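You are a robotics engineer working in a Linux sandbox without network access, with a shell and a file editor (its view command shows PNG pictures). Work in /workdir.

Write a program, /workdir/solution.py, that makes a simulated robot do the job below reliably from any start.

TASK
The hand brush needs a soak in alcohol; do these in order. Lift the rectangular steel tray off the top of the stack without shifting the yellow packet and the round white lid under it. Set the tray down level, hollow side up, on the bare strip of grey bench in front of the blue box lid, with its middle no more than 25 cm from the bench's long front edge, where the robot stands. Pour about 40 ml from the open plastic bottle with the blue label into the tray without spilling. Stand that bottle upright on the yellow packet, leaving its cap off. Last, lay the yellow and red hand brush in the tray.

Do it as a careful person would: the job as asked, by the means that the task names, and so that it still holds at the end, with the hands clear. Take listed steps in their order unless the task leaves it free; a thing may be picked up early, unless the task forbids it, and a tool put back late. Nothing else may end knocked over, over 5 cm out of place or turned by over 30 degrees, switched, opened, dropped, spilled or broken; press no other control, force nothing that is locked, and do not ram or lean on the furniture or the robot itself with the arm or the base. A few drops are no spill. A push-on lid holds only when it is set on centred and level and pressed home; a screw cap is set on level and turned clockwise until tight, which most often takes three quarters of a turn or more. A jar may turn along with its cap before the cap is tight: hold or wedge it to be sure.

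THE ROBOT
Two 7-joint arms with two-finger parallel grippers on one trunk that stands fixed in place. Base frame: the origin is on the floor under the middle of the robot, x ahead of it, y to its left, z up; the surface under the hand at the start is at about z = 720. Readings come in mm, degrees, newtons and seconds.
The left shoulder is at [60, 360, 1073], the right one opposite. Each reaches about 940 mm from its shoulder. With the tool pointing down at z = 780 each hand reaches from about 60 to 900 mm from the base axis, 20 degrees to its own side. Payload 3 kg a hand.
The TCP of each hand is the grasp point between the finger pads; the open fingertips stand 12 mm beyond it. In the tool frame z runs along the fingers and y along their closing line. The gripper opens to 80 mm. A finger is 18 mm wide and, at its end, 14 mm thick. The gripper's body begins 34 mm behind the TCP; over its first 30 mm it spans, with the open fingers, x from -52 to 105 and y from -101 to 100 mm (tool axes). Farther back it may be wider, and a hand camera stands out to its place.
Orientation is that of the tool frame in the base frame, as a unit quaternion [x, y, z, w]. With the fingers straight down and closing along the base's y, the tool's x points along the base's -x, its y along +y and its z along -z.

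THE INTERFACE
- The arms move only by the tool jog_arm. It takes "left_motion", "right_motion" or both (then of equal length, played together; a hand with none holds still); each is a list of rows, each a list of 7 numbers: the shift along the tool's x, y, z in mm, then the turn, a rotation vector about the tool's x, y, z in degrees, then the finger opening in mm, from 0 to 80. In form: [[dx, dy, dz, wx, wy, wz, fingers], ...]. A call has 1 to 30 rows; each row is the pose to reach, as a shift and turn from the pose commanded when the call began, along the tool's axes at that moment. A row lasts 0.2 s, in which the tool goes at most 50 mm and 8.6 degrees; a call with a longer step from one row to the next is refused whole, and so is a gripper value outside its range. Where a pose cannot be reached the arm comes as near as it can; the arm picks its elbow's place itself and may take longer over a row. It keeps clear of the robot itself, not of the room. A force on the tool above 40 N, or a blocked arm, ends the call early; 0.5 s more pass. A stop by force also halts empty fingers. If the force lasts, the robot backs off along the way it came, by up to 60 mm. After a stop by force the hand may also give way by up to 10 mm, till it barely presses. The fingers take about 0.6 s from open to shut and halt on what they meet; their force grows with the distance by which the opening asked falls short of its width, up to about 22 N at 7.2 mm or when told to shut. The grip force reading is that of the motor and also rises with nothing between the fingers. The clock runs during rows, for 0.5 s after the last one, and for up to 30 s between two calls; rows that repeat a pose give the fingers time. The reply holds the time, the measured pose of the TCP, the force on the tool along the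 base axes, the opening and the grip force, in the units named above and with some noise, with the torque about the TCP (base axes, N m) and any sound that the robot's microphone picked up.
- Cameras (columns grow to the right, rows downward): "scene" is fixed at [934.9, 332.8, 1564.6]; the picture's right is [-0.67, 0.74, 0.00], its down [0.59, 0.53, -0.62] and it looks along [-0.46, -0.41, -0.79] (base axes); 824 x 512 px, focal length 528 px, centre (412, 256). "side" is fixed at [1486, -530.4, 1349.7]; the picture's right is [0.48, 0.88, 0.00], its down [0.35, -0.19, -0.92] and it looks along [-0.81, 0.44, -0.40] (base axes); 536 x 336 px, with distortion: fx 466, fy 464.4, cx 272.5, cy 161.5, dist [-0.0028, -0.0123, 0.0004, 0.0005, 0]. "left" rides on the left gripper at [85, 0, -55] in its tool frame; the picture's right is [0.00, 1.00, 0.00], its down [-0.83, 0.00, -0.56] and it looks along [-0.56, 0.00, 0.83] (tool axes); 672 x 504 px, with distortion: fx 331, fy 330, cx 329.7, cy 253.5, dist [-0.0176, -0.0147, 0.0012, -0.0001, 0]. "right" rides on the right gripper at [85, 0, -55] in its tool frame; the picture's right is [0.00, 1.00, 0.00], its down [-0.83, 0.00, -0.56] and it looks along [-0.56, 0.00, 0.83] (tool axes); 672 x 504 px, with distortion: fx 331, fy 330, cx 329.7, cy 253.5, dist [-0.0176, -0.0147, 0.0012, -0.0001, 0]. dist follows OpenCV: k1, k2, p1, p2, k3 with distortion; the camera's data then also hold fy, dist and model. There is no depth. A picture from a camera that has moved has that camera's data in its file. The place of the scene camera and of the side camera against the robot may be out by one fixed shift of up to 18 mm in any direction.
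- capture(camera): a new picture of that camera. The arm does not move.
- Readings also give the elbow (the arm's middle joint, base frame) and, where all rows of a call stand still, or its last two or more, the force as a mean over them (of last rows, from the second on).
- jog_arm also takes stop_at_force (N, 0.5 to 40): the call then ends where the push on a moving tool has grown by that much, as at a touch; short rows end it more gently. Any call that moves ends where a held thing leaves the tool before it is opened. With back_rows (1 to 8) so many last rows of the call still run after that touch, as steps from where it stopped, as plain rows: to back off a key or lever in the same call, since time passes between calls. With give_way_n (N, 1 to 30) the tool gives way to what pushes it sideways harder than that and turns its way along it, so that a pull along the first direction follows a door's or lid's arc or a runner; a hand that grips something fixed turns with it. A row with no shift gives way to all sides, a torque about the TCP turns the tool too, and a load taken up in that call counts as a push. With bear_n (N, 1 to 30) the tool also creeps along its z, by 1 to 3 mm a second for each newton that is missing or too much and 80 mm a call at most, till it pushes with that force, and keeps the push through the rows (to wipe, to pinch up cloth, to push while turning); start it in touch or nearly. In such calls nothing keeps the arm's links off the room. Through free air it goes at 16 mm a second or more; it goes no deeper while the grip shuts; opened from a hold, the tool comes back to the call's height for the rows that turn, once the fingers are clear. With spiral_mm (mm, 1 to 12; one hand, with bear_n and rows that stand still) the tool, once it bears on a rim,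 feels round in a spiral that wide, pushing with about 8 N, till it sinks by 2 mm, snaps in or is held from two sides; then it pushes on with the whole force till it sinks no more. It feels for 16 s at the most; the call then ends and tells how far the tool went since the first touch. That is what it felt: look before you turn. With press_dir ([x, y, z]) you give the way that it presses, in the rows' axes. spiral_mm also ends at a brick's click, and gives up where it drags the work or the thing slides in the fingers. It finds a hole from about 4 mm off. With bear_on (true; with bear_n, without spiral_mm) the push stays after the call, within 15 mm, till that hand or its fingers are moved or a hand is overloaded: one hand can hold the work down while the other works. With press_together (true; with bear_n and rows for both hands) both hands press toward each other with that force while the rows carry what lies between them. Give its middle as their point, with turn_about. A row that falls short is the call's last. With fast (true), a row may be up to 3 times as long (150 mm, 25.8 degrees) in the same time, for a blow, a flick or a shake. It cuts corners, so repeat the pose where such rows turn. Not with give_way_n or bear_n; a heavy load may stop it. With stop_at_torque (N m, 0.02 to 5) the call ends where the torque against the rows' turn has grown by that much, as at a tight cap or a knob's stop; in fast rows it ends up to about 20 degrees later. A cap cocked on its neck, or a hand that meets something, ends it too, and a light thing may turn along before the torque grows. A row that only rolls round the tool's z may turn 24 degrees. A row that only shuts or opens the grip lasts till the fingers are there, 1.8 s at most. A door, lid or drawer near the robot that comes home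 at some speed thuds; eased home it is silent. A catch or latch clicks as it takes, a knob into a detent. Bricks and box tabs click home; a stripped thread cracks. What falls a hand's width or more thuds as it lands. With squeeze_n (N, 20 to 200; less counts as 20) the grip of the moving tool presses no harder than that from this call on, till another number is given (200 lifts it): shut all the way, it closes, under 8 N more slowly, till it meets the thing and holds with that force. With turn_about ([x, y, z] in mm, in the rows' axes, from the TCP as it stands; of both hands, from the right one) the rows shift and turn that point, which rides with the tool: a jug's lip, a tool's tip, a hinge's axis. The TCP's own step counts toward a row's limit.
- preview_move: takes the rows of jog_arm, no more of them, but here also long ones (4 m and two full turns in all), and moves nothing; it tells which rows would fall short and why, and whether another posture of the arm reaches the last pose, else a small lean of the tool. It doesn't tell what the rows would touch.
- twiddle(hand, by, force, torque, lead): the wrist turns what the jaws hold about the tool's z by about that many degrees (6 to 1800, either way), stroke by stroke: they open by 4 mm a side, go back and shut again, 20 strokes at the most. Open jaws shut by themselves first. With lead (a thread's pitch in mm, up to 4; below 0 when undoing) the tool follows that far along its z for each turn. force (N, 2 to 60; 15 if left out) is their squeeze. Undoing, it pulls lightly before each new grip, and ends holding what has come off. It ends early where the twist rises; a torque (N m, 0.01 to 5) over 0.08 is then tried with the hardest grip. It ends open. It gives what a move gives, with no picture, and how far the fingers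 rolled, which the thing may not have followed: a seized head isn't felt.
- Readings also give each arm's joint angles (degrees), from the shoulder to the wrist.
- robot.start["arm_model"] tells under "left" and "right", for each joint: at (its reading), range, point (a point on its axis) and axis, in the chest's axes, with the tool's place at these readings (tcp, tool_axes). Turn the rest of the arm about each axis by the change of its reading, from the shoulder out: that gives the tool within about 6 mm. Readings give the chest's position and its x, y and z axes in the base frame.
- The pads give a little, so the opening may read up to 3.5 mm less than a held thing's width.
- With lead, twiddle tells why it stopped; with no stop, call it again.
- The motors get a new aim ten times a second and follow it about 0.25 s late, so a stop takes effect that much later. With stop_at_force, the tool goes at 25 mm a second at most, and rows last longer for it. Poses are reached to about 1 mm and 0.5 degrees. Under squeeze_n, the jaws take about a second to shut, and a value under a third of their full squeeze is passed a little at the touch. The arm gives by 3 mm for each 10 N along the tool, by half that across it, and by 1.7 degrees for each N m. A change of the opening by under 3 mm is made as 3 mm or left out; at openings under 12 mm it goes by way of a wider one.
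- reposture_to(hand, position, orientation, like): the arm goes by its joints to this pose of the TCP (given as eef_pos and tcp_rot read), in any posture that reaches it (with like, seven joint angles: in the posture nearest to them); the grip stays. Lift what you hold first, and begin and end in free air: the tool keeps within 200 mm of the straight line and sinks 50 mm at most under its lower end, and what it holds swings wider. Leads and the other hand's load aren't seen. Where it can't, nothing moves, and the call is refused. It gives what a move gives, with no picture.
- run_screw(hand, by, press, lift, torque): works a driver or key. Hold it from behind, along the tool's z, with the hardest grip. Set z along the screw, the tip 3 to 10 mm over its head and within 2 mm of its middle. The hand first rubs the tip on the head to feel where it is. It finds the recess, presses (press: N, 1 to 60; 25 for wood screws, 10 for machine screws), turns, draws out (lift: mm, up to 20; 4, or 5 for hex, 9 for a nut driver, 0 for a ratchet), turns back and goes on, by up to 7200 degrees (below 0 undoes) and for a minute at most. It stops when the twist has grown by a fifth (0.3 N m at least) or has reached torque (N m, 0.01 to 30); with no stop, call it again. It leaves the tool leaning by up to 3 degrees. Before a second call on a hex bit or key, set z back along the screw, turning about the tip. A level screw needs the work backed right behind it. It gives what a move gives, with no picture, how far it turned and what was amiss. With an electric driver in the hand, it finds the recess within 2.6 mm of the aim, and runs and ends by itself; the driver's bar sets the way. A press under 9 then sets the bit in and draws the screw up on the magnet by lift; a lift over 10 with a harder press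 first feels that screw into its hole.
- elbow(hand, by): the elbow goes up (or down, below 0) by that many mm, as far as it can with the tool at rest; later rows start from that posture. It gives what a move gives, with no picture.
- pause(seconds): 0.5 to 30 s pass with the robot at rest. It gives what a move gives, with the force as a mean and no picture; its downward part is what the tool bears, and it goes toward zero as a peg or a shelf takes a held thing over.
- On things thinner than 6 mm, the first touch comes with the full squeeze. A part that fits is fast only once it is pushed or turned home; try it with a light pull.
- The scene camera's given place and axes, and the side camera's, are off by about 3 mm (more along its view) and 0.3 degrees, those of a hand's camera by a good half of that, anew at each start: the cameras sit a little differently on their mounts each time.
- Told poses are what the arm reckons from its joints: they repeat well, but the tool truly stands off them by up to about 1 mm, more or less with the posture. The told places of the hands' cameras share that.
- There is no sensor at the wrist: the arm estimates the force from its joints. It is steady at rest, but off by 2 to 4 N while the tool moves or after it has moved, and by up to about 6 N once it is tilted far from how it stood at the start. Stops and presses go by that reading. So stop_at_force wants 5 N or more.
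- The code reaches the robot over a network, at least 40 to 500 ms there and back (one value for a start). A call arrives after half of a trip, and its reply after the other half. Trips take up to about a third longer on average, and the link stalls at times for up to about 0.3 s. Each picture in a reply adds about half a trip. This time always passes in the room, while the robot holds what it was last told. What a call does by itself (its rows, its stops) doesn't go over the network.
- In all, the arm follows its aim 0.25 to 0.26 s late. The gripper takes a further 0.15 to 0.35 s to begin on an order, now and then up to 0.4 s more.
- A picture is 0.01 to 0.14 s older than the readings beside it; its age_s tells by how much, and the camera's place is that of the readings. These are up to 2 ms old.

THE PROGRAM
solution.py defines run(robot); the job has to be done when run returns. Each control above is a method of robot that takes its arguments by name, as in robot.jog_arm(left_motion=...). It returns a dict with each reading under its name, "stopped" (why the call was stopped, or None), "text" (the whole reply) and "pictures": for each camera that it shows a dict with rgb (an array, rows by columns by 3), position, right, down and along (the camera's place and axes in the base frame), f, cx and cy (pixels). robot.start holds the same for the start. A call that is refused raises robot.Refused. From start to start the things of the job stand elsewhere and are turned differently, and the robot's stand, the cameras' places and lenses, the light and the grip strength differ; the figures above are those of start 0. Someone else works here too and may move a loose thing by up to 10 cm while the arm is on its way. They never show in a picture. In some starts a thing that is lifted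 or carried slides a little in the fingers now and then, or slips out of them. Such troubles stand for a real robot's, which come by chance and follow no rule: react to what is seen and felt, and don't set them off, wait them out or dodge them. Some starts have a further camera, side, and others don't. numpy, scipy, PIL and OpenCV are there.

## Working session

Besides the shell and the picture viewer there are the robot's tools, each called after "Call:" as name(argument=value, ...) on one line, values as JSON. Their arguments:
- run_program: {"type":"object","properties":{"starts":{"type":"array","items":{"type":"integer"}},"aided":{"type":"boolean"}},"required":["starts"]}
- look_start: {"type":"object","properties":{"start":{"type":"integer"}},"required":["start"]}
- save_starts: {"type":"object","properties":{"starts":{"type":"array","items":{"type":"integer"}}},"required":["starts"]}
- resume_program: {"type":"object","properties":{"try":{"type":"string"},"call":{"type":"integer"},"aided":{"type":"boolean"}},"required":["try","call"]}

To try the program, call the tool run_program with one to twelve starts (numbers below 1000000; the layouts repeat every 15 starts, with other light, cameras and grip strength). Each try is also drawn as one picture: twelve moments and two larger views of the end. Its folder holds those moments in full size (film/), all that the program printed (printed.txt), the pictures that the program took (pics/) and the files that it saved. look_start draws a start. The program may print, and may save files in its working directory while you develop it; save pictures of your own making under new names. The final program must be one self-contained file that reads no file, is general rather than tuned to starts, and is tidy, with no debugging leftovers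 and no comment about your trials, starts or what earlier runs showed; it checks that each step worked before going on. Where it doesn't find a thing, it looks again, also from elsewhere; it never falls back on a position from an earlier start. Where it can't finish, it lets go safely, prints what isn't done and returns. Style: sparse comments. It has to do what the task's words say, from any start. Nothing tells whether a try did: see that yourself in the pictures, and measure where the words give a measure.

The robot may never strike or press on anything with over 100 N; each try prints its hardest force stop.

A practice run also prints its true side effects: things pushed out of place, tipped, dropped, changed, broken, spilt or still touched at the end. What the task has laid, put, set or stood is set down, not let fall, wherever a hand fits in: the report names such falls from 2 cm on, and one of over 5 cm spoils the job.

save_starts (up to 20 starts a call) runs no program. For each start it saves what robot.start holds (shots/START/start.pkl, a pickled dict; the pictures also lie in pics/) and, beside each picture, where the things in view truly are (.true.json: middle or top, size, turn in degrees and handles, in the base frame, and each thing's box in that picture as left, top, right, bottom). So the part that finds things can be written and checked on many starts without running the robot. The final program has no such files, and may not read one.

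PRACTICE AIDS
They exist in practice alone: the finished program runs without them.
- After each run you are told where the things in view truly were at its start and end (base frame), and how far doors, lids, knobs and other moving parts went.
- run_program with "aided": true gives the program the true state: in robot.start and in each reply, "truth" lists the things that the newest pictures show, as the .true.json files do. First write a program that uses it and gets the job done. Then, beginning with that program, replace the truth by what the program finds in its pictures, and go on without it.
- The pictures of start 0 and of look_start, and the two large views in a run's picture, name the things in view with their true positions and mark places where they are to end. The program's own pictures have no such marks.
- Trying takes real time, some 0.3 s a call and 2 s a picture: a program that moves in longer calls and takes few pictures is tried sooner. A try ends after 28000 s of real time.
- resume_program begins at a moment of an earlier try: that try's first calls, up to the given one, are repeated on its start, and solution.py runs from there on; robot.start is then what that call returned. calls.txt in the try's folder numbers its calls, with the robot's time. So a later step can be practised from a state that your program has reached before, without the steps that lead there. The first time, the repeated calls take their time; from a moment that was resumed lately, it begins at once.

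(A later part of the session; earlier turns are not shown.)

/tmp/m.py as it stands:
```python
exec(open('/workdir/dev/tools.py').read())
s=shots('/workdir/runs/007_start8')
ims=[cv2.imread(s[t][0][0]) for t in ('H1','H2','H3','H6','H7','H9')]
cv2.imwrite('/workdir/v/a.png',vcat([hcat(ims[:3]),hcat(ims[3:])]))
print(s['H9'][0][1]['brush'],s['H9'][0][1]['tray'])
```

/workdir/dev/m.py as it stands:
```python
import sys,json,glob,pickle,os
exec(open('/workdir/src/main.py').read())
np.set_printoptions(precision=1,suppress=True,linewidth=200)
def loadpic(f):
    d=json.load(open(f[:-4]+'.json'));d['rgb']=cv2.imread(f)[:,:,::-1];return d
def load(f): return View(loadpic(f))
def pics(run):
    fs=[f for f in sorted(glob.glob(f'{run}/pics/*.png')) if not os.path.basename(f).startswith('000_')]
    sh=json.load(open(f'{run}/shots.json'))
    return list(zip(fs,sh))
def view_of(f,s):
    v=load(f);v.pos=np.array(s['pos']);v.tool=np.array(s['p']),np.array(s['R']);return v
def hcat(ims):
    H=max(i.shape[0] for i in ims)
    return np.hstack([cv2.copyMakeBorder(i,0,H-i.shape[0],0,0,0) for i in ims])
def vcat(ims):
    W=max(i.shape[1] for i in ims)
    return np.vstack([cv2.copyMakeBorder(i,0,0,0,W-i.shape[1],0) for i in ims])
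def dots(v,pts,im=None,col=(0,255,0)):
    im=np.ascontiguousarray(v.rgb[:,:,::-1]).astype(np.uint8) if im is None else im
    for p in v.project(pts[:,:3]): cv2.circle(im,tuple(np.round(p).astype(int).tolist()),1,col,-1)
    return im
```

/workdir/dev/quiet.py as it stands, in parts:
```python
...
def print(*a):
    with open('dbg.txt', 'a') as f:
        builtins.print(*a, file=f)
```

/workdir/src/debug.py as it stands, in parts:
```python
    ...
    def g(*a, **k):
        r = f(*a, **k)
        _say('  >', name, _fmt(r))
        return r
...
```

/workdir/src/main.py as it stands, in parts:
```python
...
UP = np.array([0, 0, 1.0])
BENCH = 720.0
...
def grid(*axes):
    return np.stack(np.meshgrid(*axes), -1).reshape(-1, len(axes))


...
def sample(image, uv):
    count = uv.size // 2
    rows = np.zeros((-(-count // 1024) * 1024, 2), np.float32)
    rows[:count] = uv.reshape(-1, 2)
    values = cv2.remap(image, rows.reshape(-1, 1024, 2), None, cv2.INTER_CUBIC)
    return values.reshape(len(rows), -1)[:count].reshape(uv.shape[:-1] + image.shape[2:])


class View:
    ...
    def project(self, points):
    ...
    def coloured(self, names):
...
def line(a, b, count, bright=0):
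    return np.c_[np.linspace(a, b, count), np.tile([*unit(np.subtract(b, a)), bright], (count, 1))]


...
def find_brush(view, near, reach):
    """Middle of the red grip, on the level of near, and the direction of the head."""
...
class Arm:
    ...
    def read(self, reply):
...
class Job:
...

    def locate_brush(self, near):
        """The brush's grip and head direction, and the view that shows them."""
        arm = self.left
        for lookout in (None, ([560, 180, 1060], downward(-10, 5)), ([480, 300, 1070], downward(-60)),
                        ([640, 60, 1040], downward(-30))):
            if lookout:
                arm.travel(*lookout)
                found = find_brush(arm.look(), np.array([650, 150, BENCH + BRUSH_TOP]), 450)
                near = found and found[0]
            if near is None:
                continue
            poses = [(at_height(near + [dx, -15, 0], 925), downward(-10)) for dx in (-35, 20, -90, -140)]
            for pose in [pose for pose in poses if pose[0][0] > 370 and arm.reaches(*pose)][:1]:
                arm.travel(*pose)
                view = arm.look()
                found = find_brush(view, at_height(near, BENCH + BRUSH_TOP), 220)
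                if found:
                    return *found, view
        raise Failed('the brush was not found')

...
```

```bash
cd /workdir; for s in 29 30; do echo == $s; grep -n 'INJECT brush' -A42 runs/020_start$s/dbg.txt | grep -v ' pic ' | cut -c1-150; done; echo == 43;  grep -n 'INJECT bottle' -B6 -A22 runs/020_start43/dbg.txt | grep -v ' pic ' | cut -c1-150
```

```text
== 29
414:INJECT brush 430.6613318991801 0.0
415-313 l carry_brush [483, 251, 819] q=[-22, 15, 31, 153, -11, 7, -72] w=0.0 
416-314 l pause [483, 251, 819] q=[-22, 15, 31, 153, -11, 7, -72] w=0.0 
417-316 l set_fingers [483, 251, 819] q=[-22, 15, 31, 153, -11, 7, -72] w=44.2 
418-318 l withdraw [479, 256, 858] q=[-36, 6, 48, 155, 5, 13, -84] w=44.2 
419-319 l withdraw [505, 256, 900] q=[-38, 0, 51, 150, 14, 22, -91] w=44.2 
420-320 l go [405, 294, 931] q=[-28, -26, 44, 162, 28, 40, -99] w=80.0 
422-  > find_brush ([507.12, 296.92, 747.15], [-0.13, -0.99, -0.0])
423-  > brush_in_tray False
424-324 l travel [449, 236, 925] q=[10, -9, 8, 154, 2, 35, 6] w=80.0 
426-  > find_brush ([506.57, 289.48, 742.0], [-0.11, -0.99, -0.0])
427-327 l take_brush [502, 257, 857] q=[8, 8, 5, 146, -2, 26, -82] w=80.0 
429-  > find_brush ([515.73, 294.61, 742.0], [-0.04, -1.0, -0.0])
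430-  > take_brush None
431-329 l withdraw [502, 257, 897] q=[8, 2, 6, 146, 0, 32, -83] w=80.0 
432-330 l withdraw [528, 257, 901] q=[7, 5, 5, 141, -1, 34, -84] w=80.0 
433-332 l travel [471, 274, 925] q=[6, -7, 6, 152, 1, 35, 1] w=80.0 
435-  > find_brush ([508.03, 291.55, 742.0], [-0.12, -0.99, -0.0])
436-336 l take_brush [505, 260, 857] q=[6, 8, 7, 146, -2, 26, -83] w=80.0 
438-  > find_brush ([516.0, 294.9, 742.0], [-0.04, -1.0, -0.0])
439-  > take_brush None
440-338 l withdraw [505, 260, 897] q=[5, 2, 7, 146, 0, 32, -84] w=80.0 
441-338 l withdraw [530, 260, 900] q=[5, 5, 7, 141, -1, 34, -84] w=80.0 
442-341 l travel [473, 277, 925] q=[4, -7, 7, 152, 2, 35, 0] w=80.0 
444-  > find_brush ([508.13, 291.51, 742.0], [-0.11, -0.99, -0.0])
445-345 l take_brush [505, 260, 856] q=[4, 8, 8, 146, -2, 26, -82] w=80.0 
447-  > find_brush ([516.11, 294.86, 742.0], [-0.04, -1.0, -0.0])
448-  > take_brush None
449-346 l withdraw [504, 260, 896] q=[4, 2, 9, 146, 0, 32, -84] w=80.0 
450-347 l withdraw [530, 260, 901] q=[3, 5, 9, 141, -1, 34, -84] w=80.0 
451-350 l travel [473, 276, 925] q=[3, -7, 9, 151, 2, 36, 0] w=80.0 
453-  > find_brush ([508.18, 291.59, 742.0], [-0.11, -0.99, -0.0])
454-353 l take_brush [504, 260, 856] q=[8, 8, 4, 146, -2, 26, -83] w=80.0 
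456-  > find_brush ([515.95, 294.75, 742.0], [-0.04, -1.0, -0.0])
== 30
234:INJECT brush 432.6029643950836 0.0
235-179 l carry_brush [482, 206, 820] q=[-11, 15, 27, 151, -13, 8, -64] w=0.0 
236-180 l pause [482, 206, 820] q=[-11, 15, 27, 151, -13, 8, -64] w=0.0 
237-182 l set_fingers [482, 206, 820] q=[-11, 15, 27, 151, -13, 8, -64] w=43.8 
238-184 l withdraw [478, 212, 858] q=[-22, 7, 40, 153, 1, 13, -74] w=43.8 
239-185 l withdraw [502, 211, 900] q=[-25, 2, 43, 149, 9, 22, -80] w=43.8 
240-186 l go [406, 248, 930] q=[-19, -22, 41, 161, 24, 38, -89] w=79.7 
242-  > find_brush ([536.17, 217.11, 749.06], [-0.39, -0.92, -0.0])
243-  > brush_in_tray False
244-190 l travel [446, 192, 925] q=[12, -7, 12, 151, 2, 36, 12] w=79.7 
246-  > find_brush ([533.94, 207.18, 742.0], [-0.36, -0.93, -0.0])
247-193 l take_brush [524, 177, 857] q=[7, 14, 14, 138, -6, 29, -85] w=79.7 
249-  > find_brush ([550.48, 210.31, 742.0], [-0.33, -0.94, -0.0])
250-  > take_brush None
251-195 l withdraw [523, 177, 897] q=[6, 8, 15, 138, -3, 34, -87] w=79.7 
252-196 l withdraw [548, 177, 900] q=[6, 11, 15, 133, -4, 36, -88] w=79.7 
253-199 l travel [498, 192, 926] q=[12, 0, 9, 143, 0, 37, 11] w=79.7 
255-  > find_brush ([537.15, 207.31, 742.0], [-0.35, -0.93, -0.0])
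256-203 l take_brush [526, 178, 856] q=[5, 14, 16, 137, -8, 30, -83] w=79.7 
258-  > find_brush ([550.87, 210.65, 742.0], [-0.33, -0.95, -0.0])
259-  > take_brush None
260-205 l withdraw [526, 178, 896] q=[4, 9, 17, 137, -5, 35, -86] w=79.7 
261-206 l withdraw [551, 178, 900] q=[4, 12, 17, 132, -6, 37, -86] w=79.7 
262-209 l travel [502, 192, 925] q=[10, 1, 11, 142, 0, 37, 11] w=79.7 
264-  > find_brush ([537.27, 207.28, 742.0], [-0.36, -0.93, -0.0])
265-213 l take_brush [526, 178, 857] q=[6, 14, 15, 137, -8, 30, -84] w=79.7 
267-  > find_brush ([550.81, 210.5, 742.0], [-0.32, -0.95, -0.0])
268-  > take_brush None
269-214 l withdraw [525, 178, 896] q=[5, 9, 16, 137, -5, 35, -86] w=79.7 
270-215 l withdraw [550, 178, 900] q=[5, 12, 16, 132, -5, 37, -87] w=79.7 
271-218 l travel [502, 192, 925] q=[11, 1, 10, 142, -1, 37, 11] w=79.7 
273-  > find_brush ([537.21, 207.15, 742.0], [-0.36, -0.93, -0.0])
274-222 l take_brush [526, 177, 856] q=[4, 14, 17, 137, -8, 29, -84] w=79.7 
276-  > find_brush ([550.74, 210.54, 742.0], [-0.32, -0.95, -0.0])
== 43
85-85 r set_fingers [346, -387, 808] q=[-25, 29, -8, 142, 49, 84, 4] w=52.8 
86-  > approach_bottle True
89-    snap check ([-0.01, -0.1, -0.06, 0.03, -0.06], 0.44)
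90-88 r take_bottle [346, -387, 823] q=[-25, 26, -9, 144, 48, 85, 6] w=52.8 
91:INJECT bottle 25.240079868030147 47.7
92-92 r take_bottle [346, -387, 864] q=[-25, 18, -10, 146, 47, 88, 10] w=47.7 
94-    snap check ([-0.15, -1.22, 2.76, -0.62, -0.19], 0.11)
96-    snap check ([17.25, -0.22, -1.67, 2.33, 3.58], 0.10)
98-    snap check ([11.01, 0.47, -0.2, 0.08, -0.73], 0.10)
99-95 r carry_bottle [346, -387, 864] q=[-25, 18, -10, 146, 47, 88, 10] w=47.7 
101-    snap check ([3.28, 0.45, 2.15, -1.89, -0.4], 0.11)
103-    snap check ([12.36, 2.85, 9.44, -6.32, 1.85], 0.09)
105-    snap check ([-27.13, -6.01, 13.66, -0.86, -7.82], 0.13)
```

```bash
cd /workdir; python3 - <<'E'
exec(open('dev/m.py').read())
rows=[]
for s in (29,30):
    P=pics(f'runs/020_start{s}')
    i=[k for k,(f,sh) in enumerate(P) if 'brush_in_tray' in sh['who']][0]
    sel=P[i:i+3]
    rows.append(hcat([cv2.resize(cv2.imread(f),None,fx=.75,fy=.75) for f,sh in sel]))
cv2.imwrite('v/a.png',vcat(rows))
E
```

```text
(no output)
```

View /workdir/v/a.png

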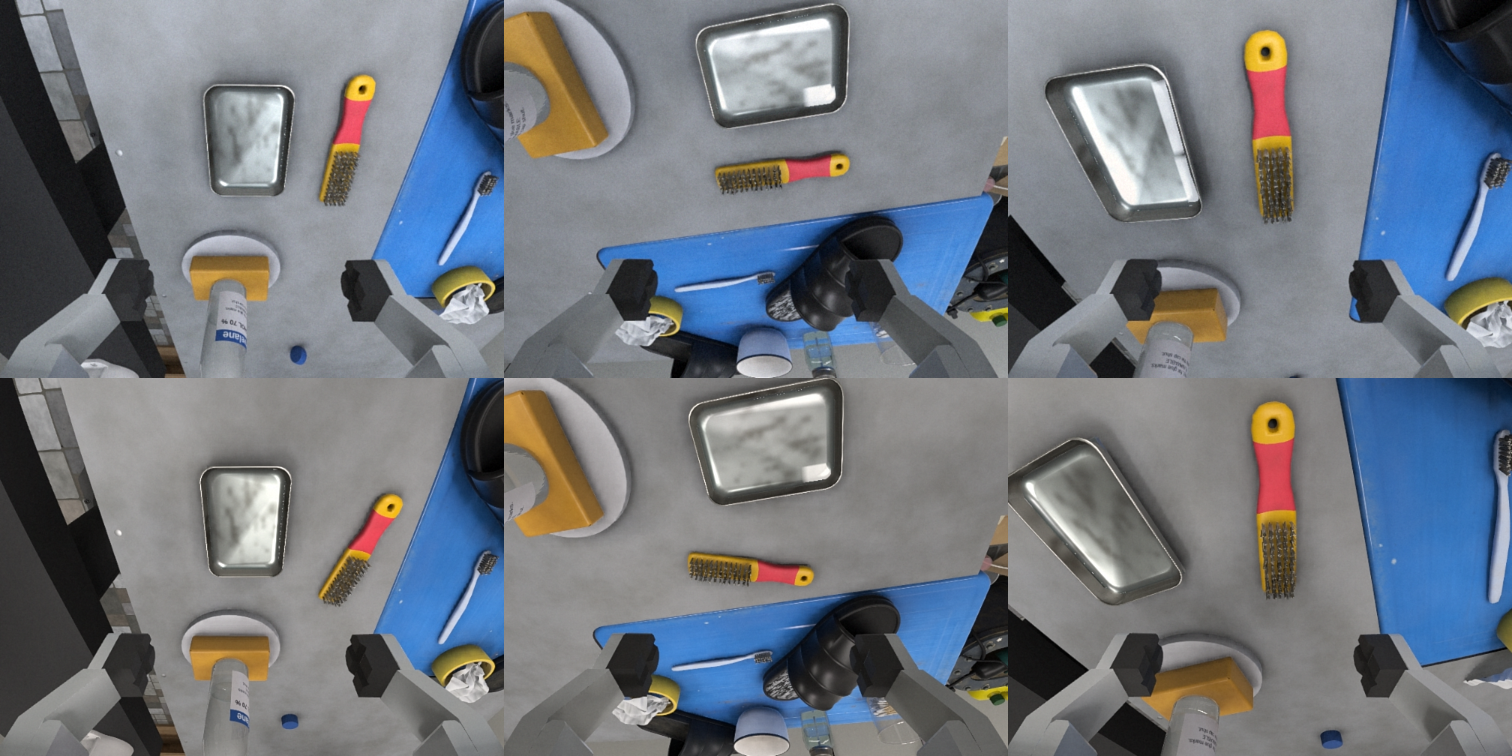

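```bash
cd /workdir; grep -H -B3 'left the tool' runs/0{0,1}*/dbg.txt | grep -v ' pic ' | grep ' l ' | grep -i 'brush' | cut -c1-140 | sed 's/q=\[[^]]*\]//; s/runs.//; s/dbg.txt//' | tail -50
```

```text
010_start23/-186 l take_brush [872, 97, 749]  w=46.1 stopped in row 8 (left hand): the force on t
010_start23/:190 l carry_brush [872, 97, 768]  w=0.0 stopped in row 4 (left hand): the held thing
013_start22/-136 l carry_brush [821, 60, 761]  w=29.2 
013_start22/-138 l carry_brush [803, 65, 839]  w=29.2 
013_start22/:140 l carry_brush [684, 115, 838]  w=0.0 stopped in row 6 (left hand): the held thi
013_start26/-144 l take_brush [820, 62, 741]  w=41.9 
013_start26/:147 l carry_brush [820, 61, 761]  w=18.5 stopped in row 4 (left hand): the held thi
013_start26/-162 l take_brush [829, 63, 742]  w=41.8 
013_start26/:165 l carry_brush [829, 63, 762]  w=0.0 stopped in row 4 (left hand): the held thin
015_start33/-152 l carry_brush [819, 62, 761]  w=29.0 
015_start33/-153 l carry_brush [800, 66, 838]  w=29.0 
015_start33/:156 l carry_brush [519, 185, 836]  w=0.3 stopped in row 13 (left hand): the held t
015_start34/-152 l carry_brush [817, 111, 760]  w=29.2 
015_start34/:154 l carry_brush [799, 116, 837]  w=2.8 stopped in row 6 (left hand): the held thin
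015_start34/-171 l carry_brush [803, 130, 761]  w=29.2 
015_start34/:173 l carry_brush [784, 133, 837]  w=0.0 stopped in row 6 (left hand): the held thin
015_start34/-190 l carry_brush [794, 118, 760]  w=29.2 
015_start34/-192 l carry_brush [774, 118, 838]  w=29.2 
015_start34/:194 l carry_brush [602, 194, 838]  w=0.0 stopped in row 8 (left hand): the held th
015_start36/-133 l take_brush [822, 61, 741]  w=41.9 
015_start36/:137 l carry_brush [822, 61, 761]  w=0.0 stopped in row 4 (left hand): the held thin
```

View /workdir/start0/pics/000_scene.png

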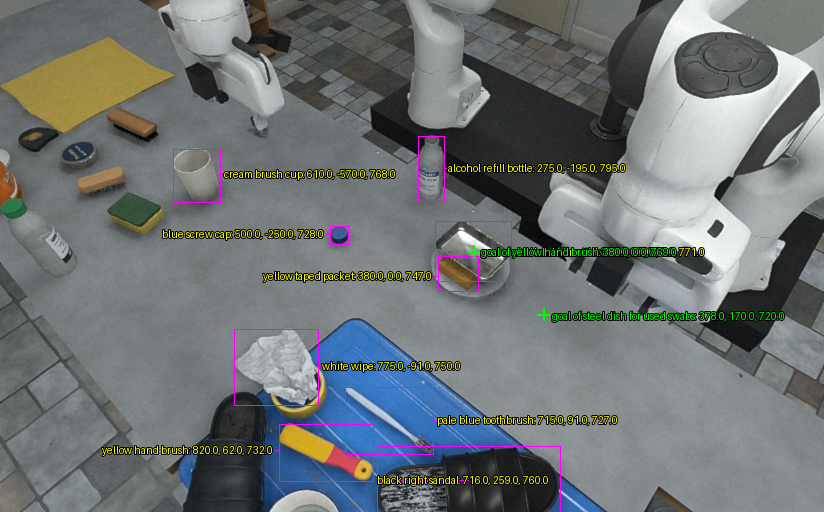

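```bash
cd /workdir; python3 - <<'E'
exec(open('dev/m.py').read())
P=pics('runs/015_start41')
i=[k for k,(f,sh) in enumerate(P) if 'locate_brush' in sh['who']][0]
v=view_of(*P[i])
out=[]
for z in (BENCH+25,BENCH+65):
    xs=np.arange(950,330,-1.0);ys=np.arange(450,-200,-1.0)
    pts=np.stack(np.meshgrid(xs,ys,[z],indexing='ij'),-1)[:,:,0]
    im=np.clip(sample(v.rgb,v.project(pts)),0,255)[:,:,::-1].astype(np.uint8).copy()
    px=lambda p:(int(450-p[1]),int(950-p[0]))
    a=np.array([819,60,0.]);b=np.array([402,236,0.])
    for way,col in (([a,b],(0,255,0)),([a,np.array([690,70,0.]),b],(0,0,255))):
        for off in (82,-73):
            for p,q in zip(way,way[1:]): cv2.line(im,px(p+[0,off,0]),px(q+[0,off,0]),col,1)
    for x in range(400,950,100): cv2.putText(im,str(x),px([x,450]),0,.4,(255,255,255))
    for y in range(-100,450,100): cv2.putText(im,str(y),px([935,y]),0,.4,(255,255,255))
    out.append(im)
cv2.imwrite('v/a.png',hcat(out))
E
```

```text
(no output)
```

View /workdir/v/a.png

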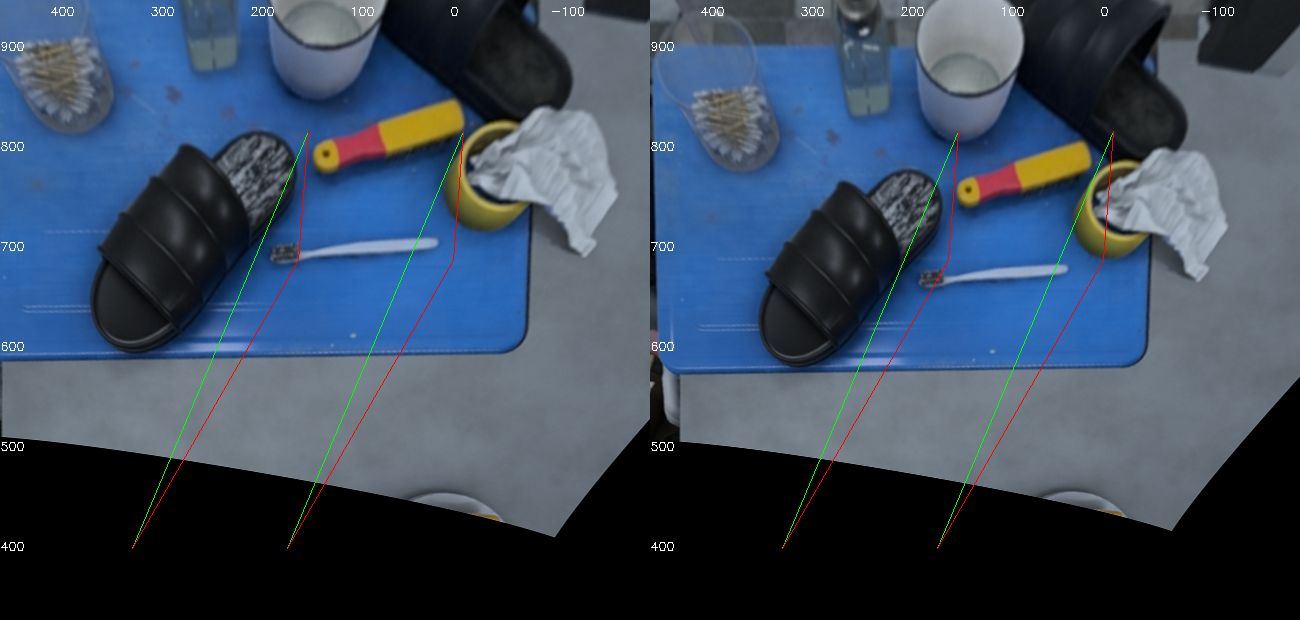

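```bash
cd /workdir; cat > dev/par.py <<'E'
exec(open('/workdir/dev/m.py').read())
for run in sys.argv[1:]:
    P=pics(run)
    t=open(run+'/dbg.txt').read()
    import re
    for k,(f,sh) in enumerate(P):
        if 'take_brush' in sh['who'] and 'locate_brush' in P[k-1][1]['who']:
            m=re.search(r'pic %d left\n  > find_brush \(\[(.*?)\]'%k,t)
            if not m: continue
            near=np.array(eval(m.group(1)))
            first=view_of(*P[k-1]); g,h=find_brush(first,near,220)
            out=[]
            for j in (k,k+1):
                if j<len(P) and 'take_brush' in P[j][1]['who']:
                    view=view_of(*P[j]); found=find_brush(view,g,160)
                    if not found: out.append('none');continue
                    rays=np.array([(p-v.pos)/(p-v.pos)[2] for p,v in ((g,first),(found[0],view))])
                    split=rays[0]-rays[1]; rise=split@(found[0]-g)/(split@split+0.02)
                    res=found[0]+rise*rays[1]-g-rise*rays[0]
                    # colour of the head's middle line
                    pts=found[0]+grid(np.arange(35,90,2.0),np.arange(-8,9,2.0))@np.array([found[1],np.cross(UP,found[1])])
                    y=sample(view.coloured(['yellow']),view.project(pts)).mean()
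                    out.append('split %s d %s rise %.1f res %s dh %.3f yellow %.2f'%(np.round(split[:2],2).tolist(),np.round(found[0]-g,1)[:2].tolist(),rise,np.round(res[:2],1).tolist(),found[1]@h,y))
            print(run[5:],g[:2],' | '.join(out))
E
python3 dev/par.py runs/020_start29 runs/020_start30 runs/015_start33 runs/015_start34 runs/015_start41 runs/018_start40 runs/020_start21 runs/020_start22 runs/020_start38 runs/020_start32 runs/020_start41
```

```text
020_start29 [808.1 141.4] split [-0.16, -0.39] d [1.5, -0.0] rise -1.2 res [1.4, -0.5] dh 1.000 yellow 1.00 | split [-0.06, -0.67] d [1.7, -0.2] rise 0.1 res [1.7, -0.2] dh 1.000 yellow 1.00
020_start29 [506.6 289.7] split [-0.58, -0.44] d [9.2, 5.0] rise -13.7 res [1.3, -1.1] dh 0.998 yellow 0.27
020_start29 [508.  291.5] split [-0.5, -0.3] d [8.0, 3.4] rise -13.8 res [1.0, -0.8] dh 0.997 yellow 0.36
020_start29 [508.1 291.5] split [-0.49, -0.3] d [8.0, 3.3] rise -14.1 res [1.1, -0.8] dh 0.997 yellow 0.35
020_start29 [508.2 291.7] split [-0.49, -0.29] d [7.8, 3.1] rise -13.7 res [1.1, -0.9] dh 0.998 yellow 0.34
020_start29 [508.3 291.8] split [-0.49, -0.29] d [7.6, 2.6] rise -13.0 res [1.2, -1.2] dh 0.997 yellow 0.32
020_start30 [806.4  94.1] split [-0.13, -0.39] d [4.9, 1.9] rise -7.3 res [4.0, -0.9] dh 1.000 yellow 1.00 | split [-0.08, -0.68] d [4.9, 1.4] rise -2.7 res [4.7, -0.5] dh 1.000 yellow 1.00
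020_start30 [534.  207.2] split [-0.74, -0.28] d [16.5, 3.1] rise -20.3 res [1.5, -2.5] dh 1.000 yellow 0.46
020_start30 [537.2 207.3] split [-0.55, -0.28] d [13.7, 3.4] rise -21.2 res [2.0, -2.5] dh 0.999 yellow 0.43
020_start30 [537.3 207.3] split [-0.54, -0.27] d [13.5, 3.2] rise -21.2 res [2.1, -2.6] dh 0.999 yellow 0.46
020_start30 [537.3 207.1] split [-0.54, -0.28] d [13.5, 3.4] rise -21.3 res [2.1, -2.5] dh 1.000 yellow 0.39
020_start30 [537.3 207.4] split [-0.53, -0.28] d [13.3, 3.3] rise -20.9 res [2.2, -2.6] dh 1.000 yellow 0.48
015_start33 [808.5  91.7] split [-0.14, -0.39] d [1.5, -0.8] rise 0.5 res [1.6, -0.6] dh 1.000 yellow 1.00 | split [-0.07, -0.65] d [1.9, -0.9] rise 1.0 res [2.0, -0.2] dh 1.000 yellow 1.00
015_start33 [556.  225.9] split [-0.72, -0.49] d [1.5, -3.7] rise 0.9 res [2.2, -3.3] dh 0.999 yellow 0.64 | split [-0.81, -0.72] d [1.1, -5.0] rise 2.3 res [2.9, -3.4] dh 0.999 yellow 0.59
015_start34 [806.8 141. ] split [-0.16, -0.38] d [1.8, 1.1] rise -3.8 res [1.2, -0.3] dh 1.000 yellow 1.00 | split [-0.06, -0.64] d [1.2, 0.7] rise -1.3 res [1.1, -0.1] dh 1.000 yellow 1.00
015_start34 [789.9 158.4] split [-0.07, -0.49] d [1.2, 1.7] rise -3.4 res [0.9, 0.0] dh 1.000 yellow 1.00 | split [0.06, -0.77] d [1.6, 0.9] rise -0.9 res [1.6, 0.2] dh 1.000 yellow 1.00
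015_start34 [776.3 144.6] split [-0.02, -0.33] d [1.6, 1.1] rise -3.2 res [1.5, 0.1] dh 1.000 yellow 1.00 | split [0.11, -0.58] d [1.9, 0.5] rise -0.2 res [1.9, 0.4] dh 1.000 yellow 1.00
015_start34 [633.2 229.2] split [-0.18, -0.41] d [1.9, 1.6] rise -4.5 res [1.1, -0.2] dh 1.000 yellow 1.00 | split [-0.01, -0.65] d [2.8, 1.3] rise -1.9 res [2.8, 0.0] dh 1.000 yellow 1.00
015_start41 [808.   90.2] split [-0.15, -0.39] d [1.6, -0.1] rise -0.9 res [1.4, -0.5] dh 1.000 yellow 1.00 | split [-0.06, -0.68] d [2.3, -0.8] rise 0.9 res [2.4, -0.2] dh 1.000 yellow 1.00
018_start40 [569.3 136.3] split [-0.52, -0.33] d [2.3, -3.5] rise -0.1 res [2.3, -3.5] dh 1.000 yellow 0.77 | split [-0.55, -0.6] d [2.5, -5.3] rise 2.6 res [3.9, -3.7] dh 1.000 yellow 0.73
020_start21 [810.3  91.7] split [-0.15, -0.39] d [0.9, -1.8] rise 2.9 res [1.3, -0.7] dh 1.000 yellow 1.00 | split [-0.07, -0.65] d [0.9, -1.3] rise 1.8 res [1.0, -0.2] dh 1.000 yellow 1.00
020_start21 [790.2  96.5] split [-0.06, -0.52] d [0.6, -1.1] rise 1.8 res [0.7, -0.2] dh 1.000 yellow 1.00 | split [0.04, -0.79] d [0.6, -0.5] rise 0.6 res [0.6, 0.0] dh 0.999 yellow 1.00
020_start21 [700.1 135.6] split [-0.44, -0.55] d [0.3, -3.0] rise 3.0 res [1.6, -1.4] dh 1.000 yellow 1.00 | split [-0.44, -0.83] d [0.4, -2.9] rise 2.4 res [1.5, -0.9] dh 1.000 yellow 1.00
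020_start22 [808.8  92.6] split [-0.15, -0.39] d [2.3, -1.0] rise 0.2 res [2.3, -0.9] dh 1.000 yellow 1.00 | split [-0.06, -0.67] d [2.9, -1.6] rise 1.9 res [3.0, -0.3] dh 1.000 yellow 1.00
020_start38 [858.2 140.1] split [-0.1, -0.5] d [1.1, -0.3] rise 0.1 res [1.1, -0.2] dh 1.000 yellow 1.00 | split [-0.0, -0.8] d [1.7, -0.3] rise 0.3 res [1.7, -0.0] dh 1.000 yellow 1.00
020_start32 [859.  141.8] split [-0.12, -0.51] d [-0.2, 0.5] rise -0.9 res [-0.3, 0.1] dh 1.000 yellow 1.00 | split [0.03, -0.86] d [0.6, 0.2] rise -0.2 res [0.6, 0.0] dh 1.000 yellow 1.00
020_start32 [707.8 201.7] split [-0.23, -0.53] d [0.5, 0.8] rise -1.5 res [0.1, -0.0] dh 1.000 yellow 1.00 | split [-0.2, -0.83] d [0.9, -0.3] rise 0.1 res [0.9, -0.2] dh 1.000 yellow 1.00
020_start41 [807.9  90.1] split [-0.16, -0.39] d [1.7, 0.2] rise -1.8 res [1.5, -0.5] dh 1.000 yellow 1.00 | split [-0.06, -0.68] d [2.4, -0.4] rise 0.3 res [2.4, -0.2] dh 1.000 yellow 1.00
020_start41 [682.2  31.1] split [0.26, -0.13] d [3.8, -0.7] rise 10.4 res [1.1, 0.6] dh 1.000 yellow 1.00 | split [0.53, -0.19] d [6.6, -1.2] rise 11.1 res [0.8, 0.9] dh 1.000 yellow 1.00
```

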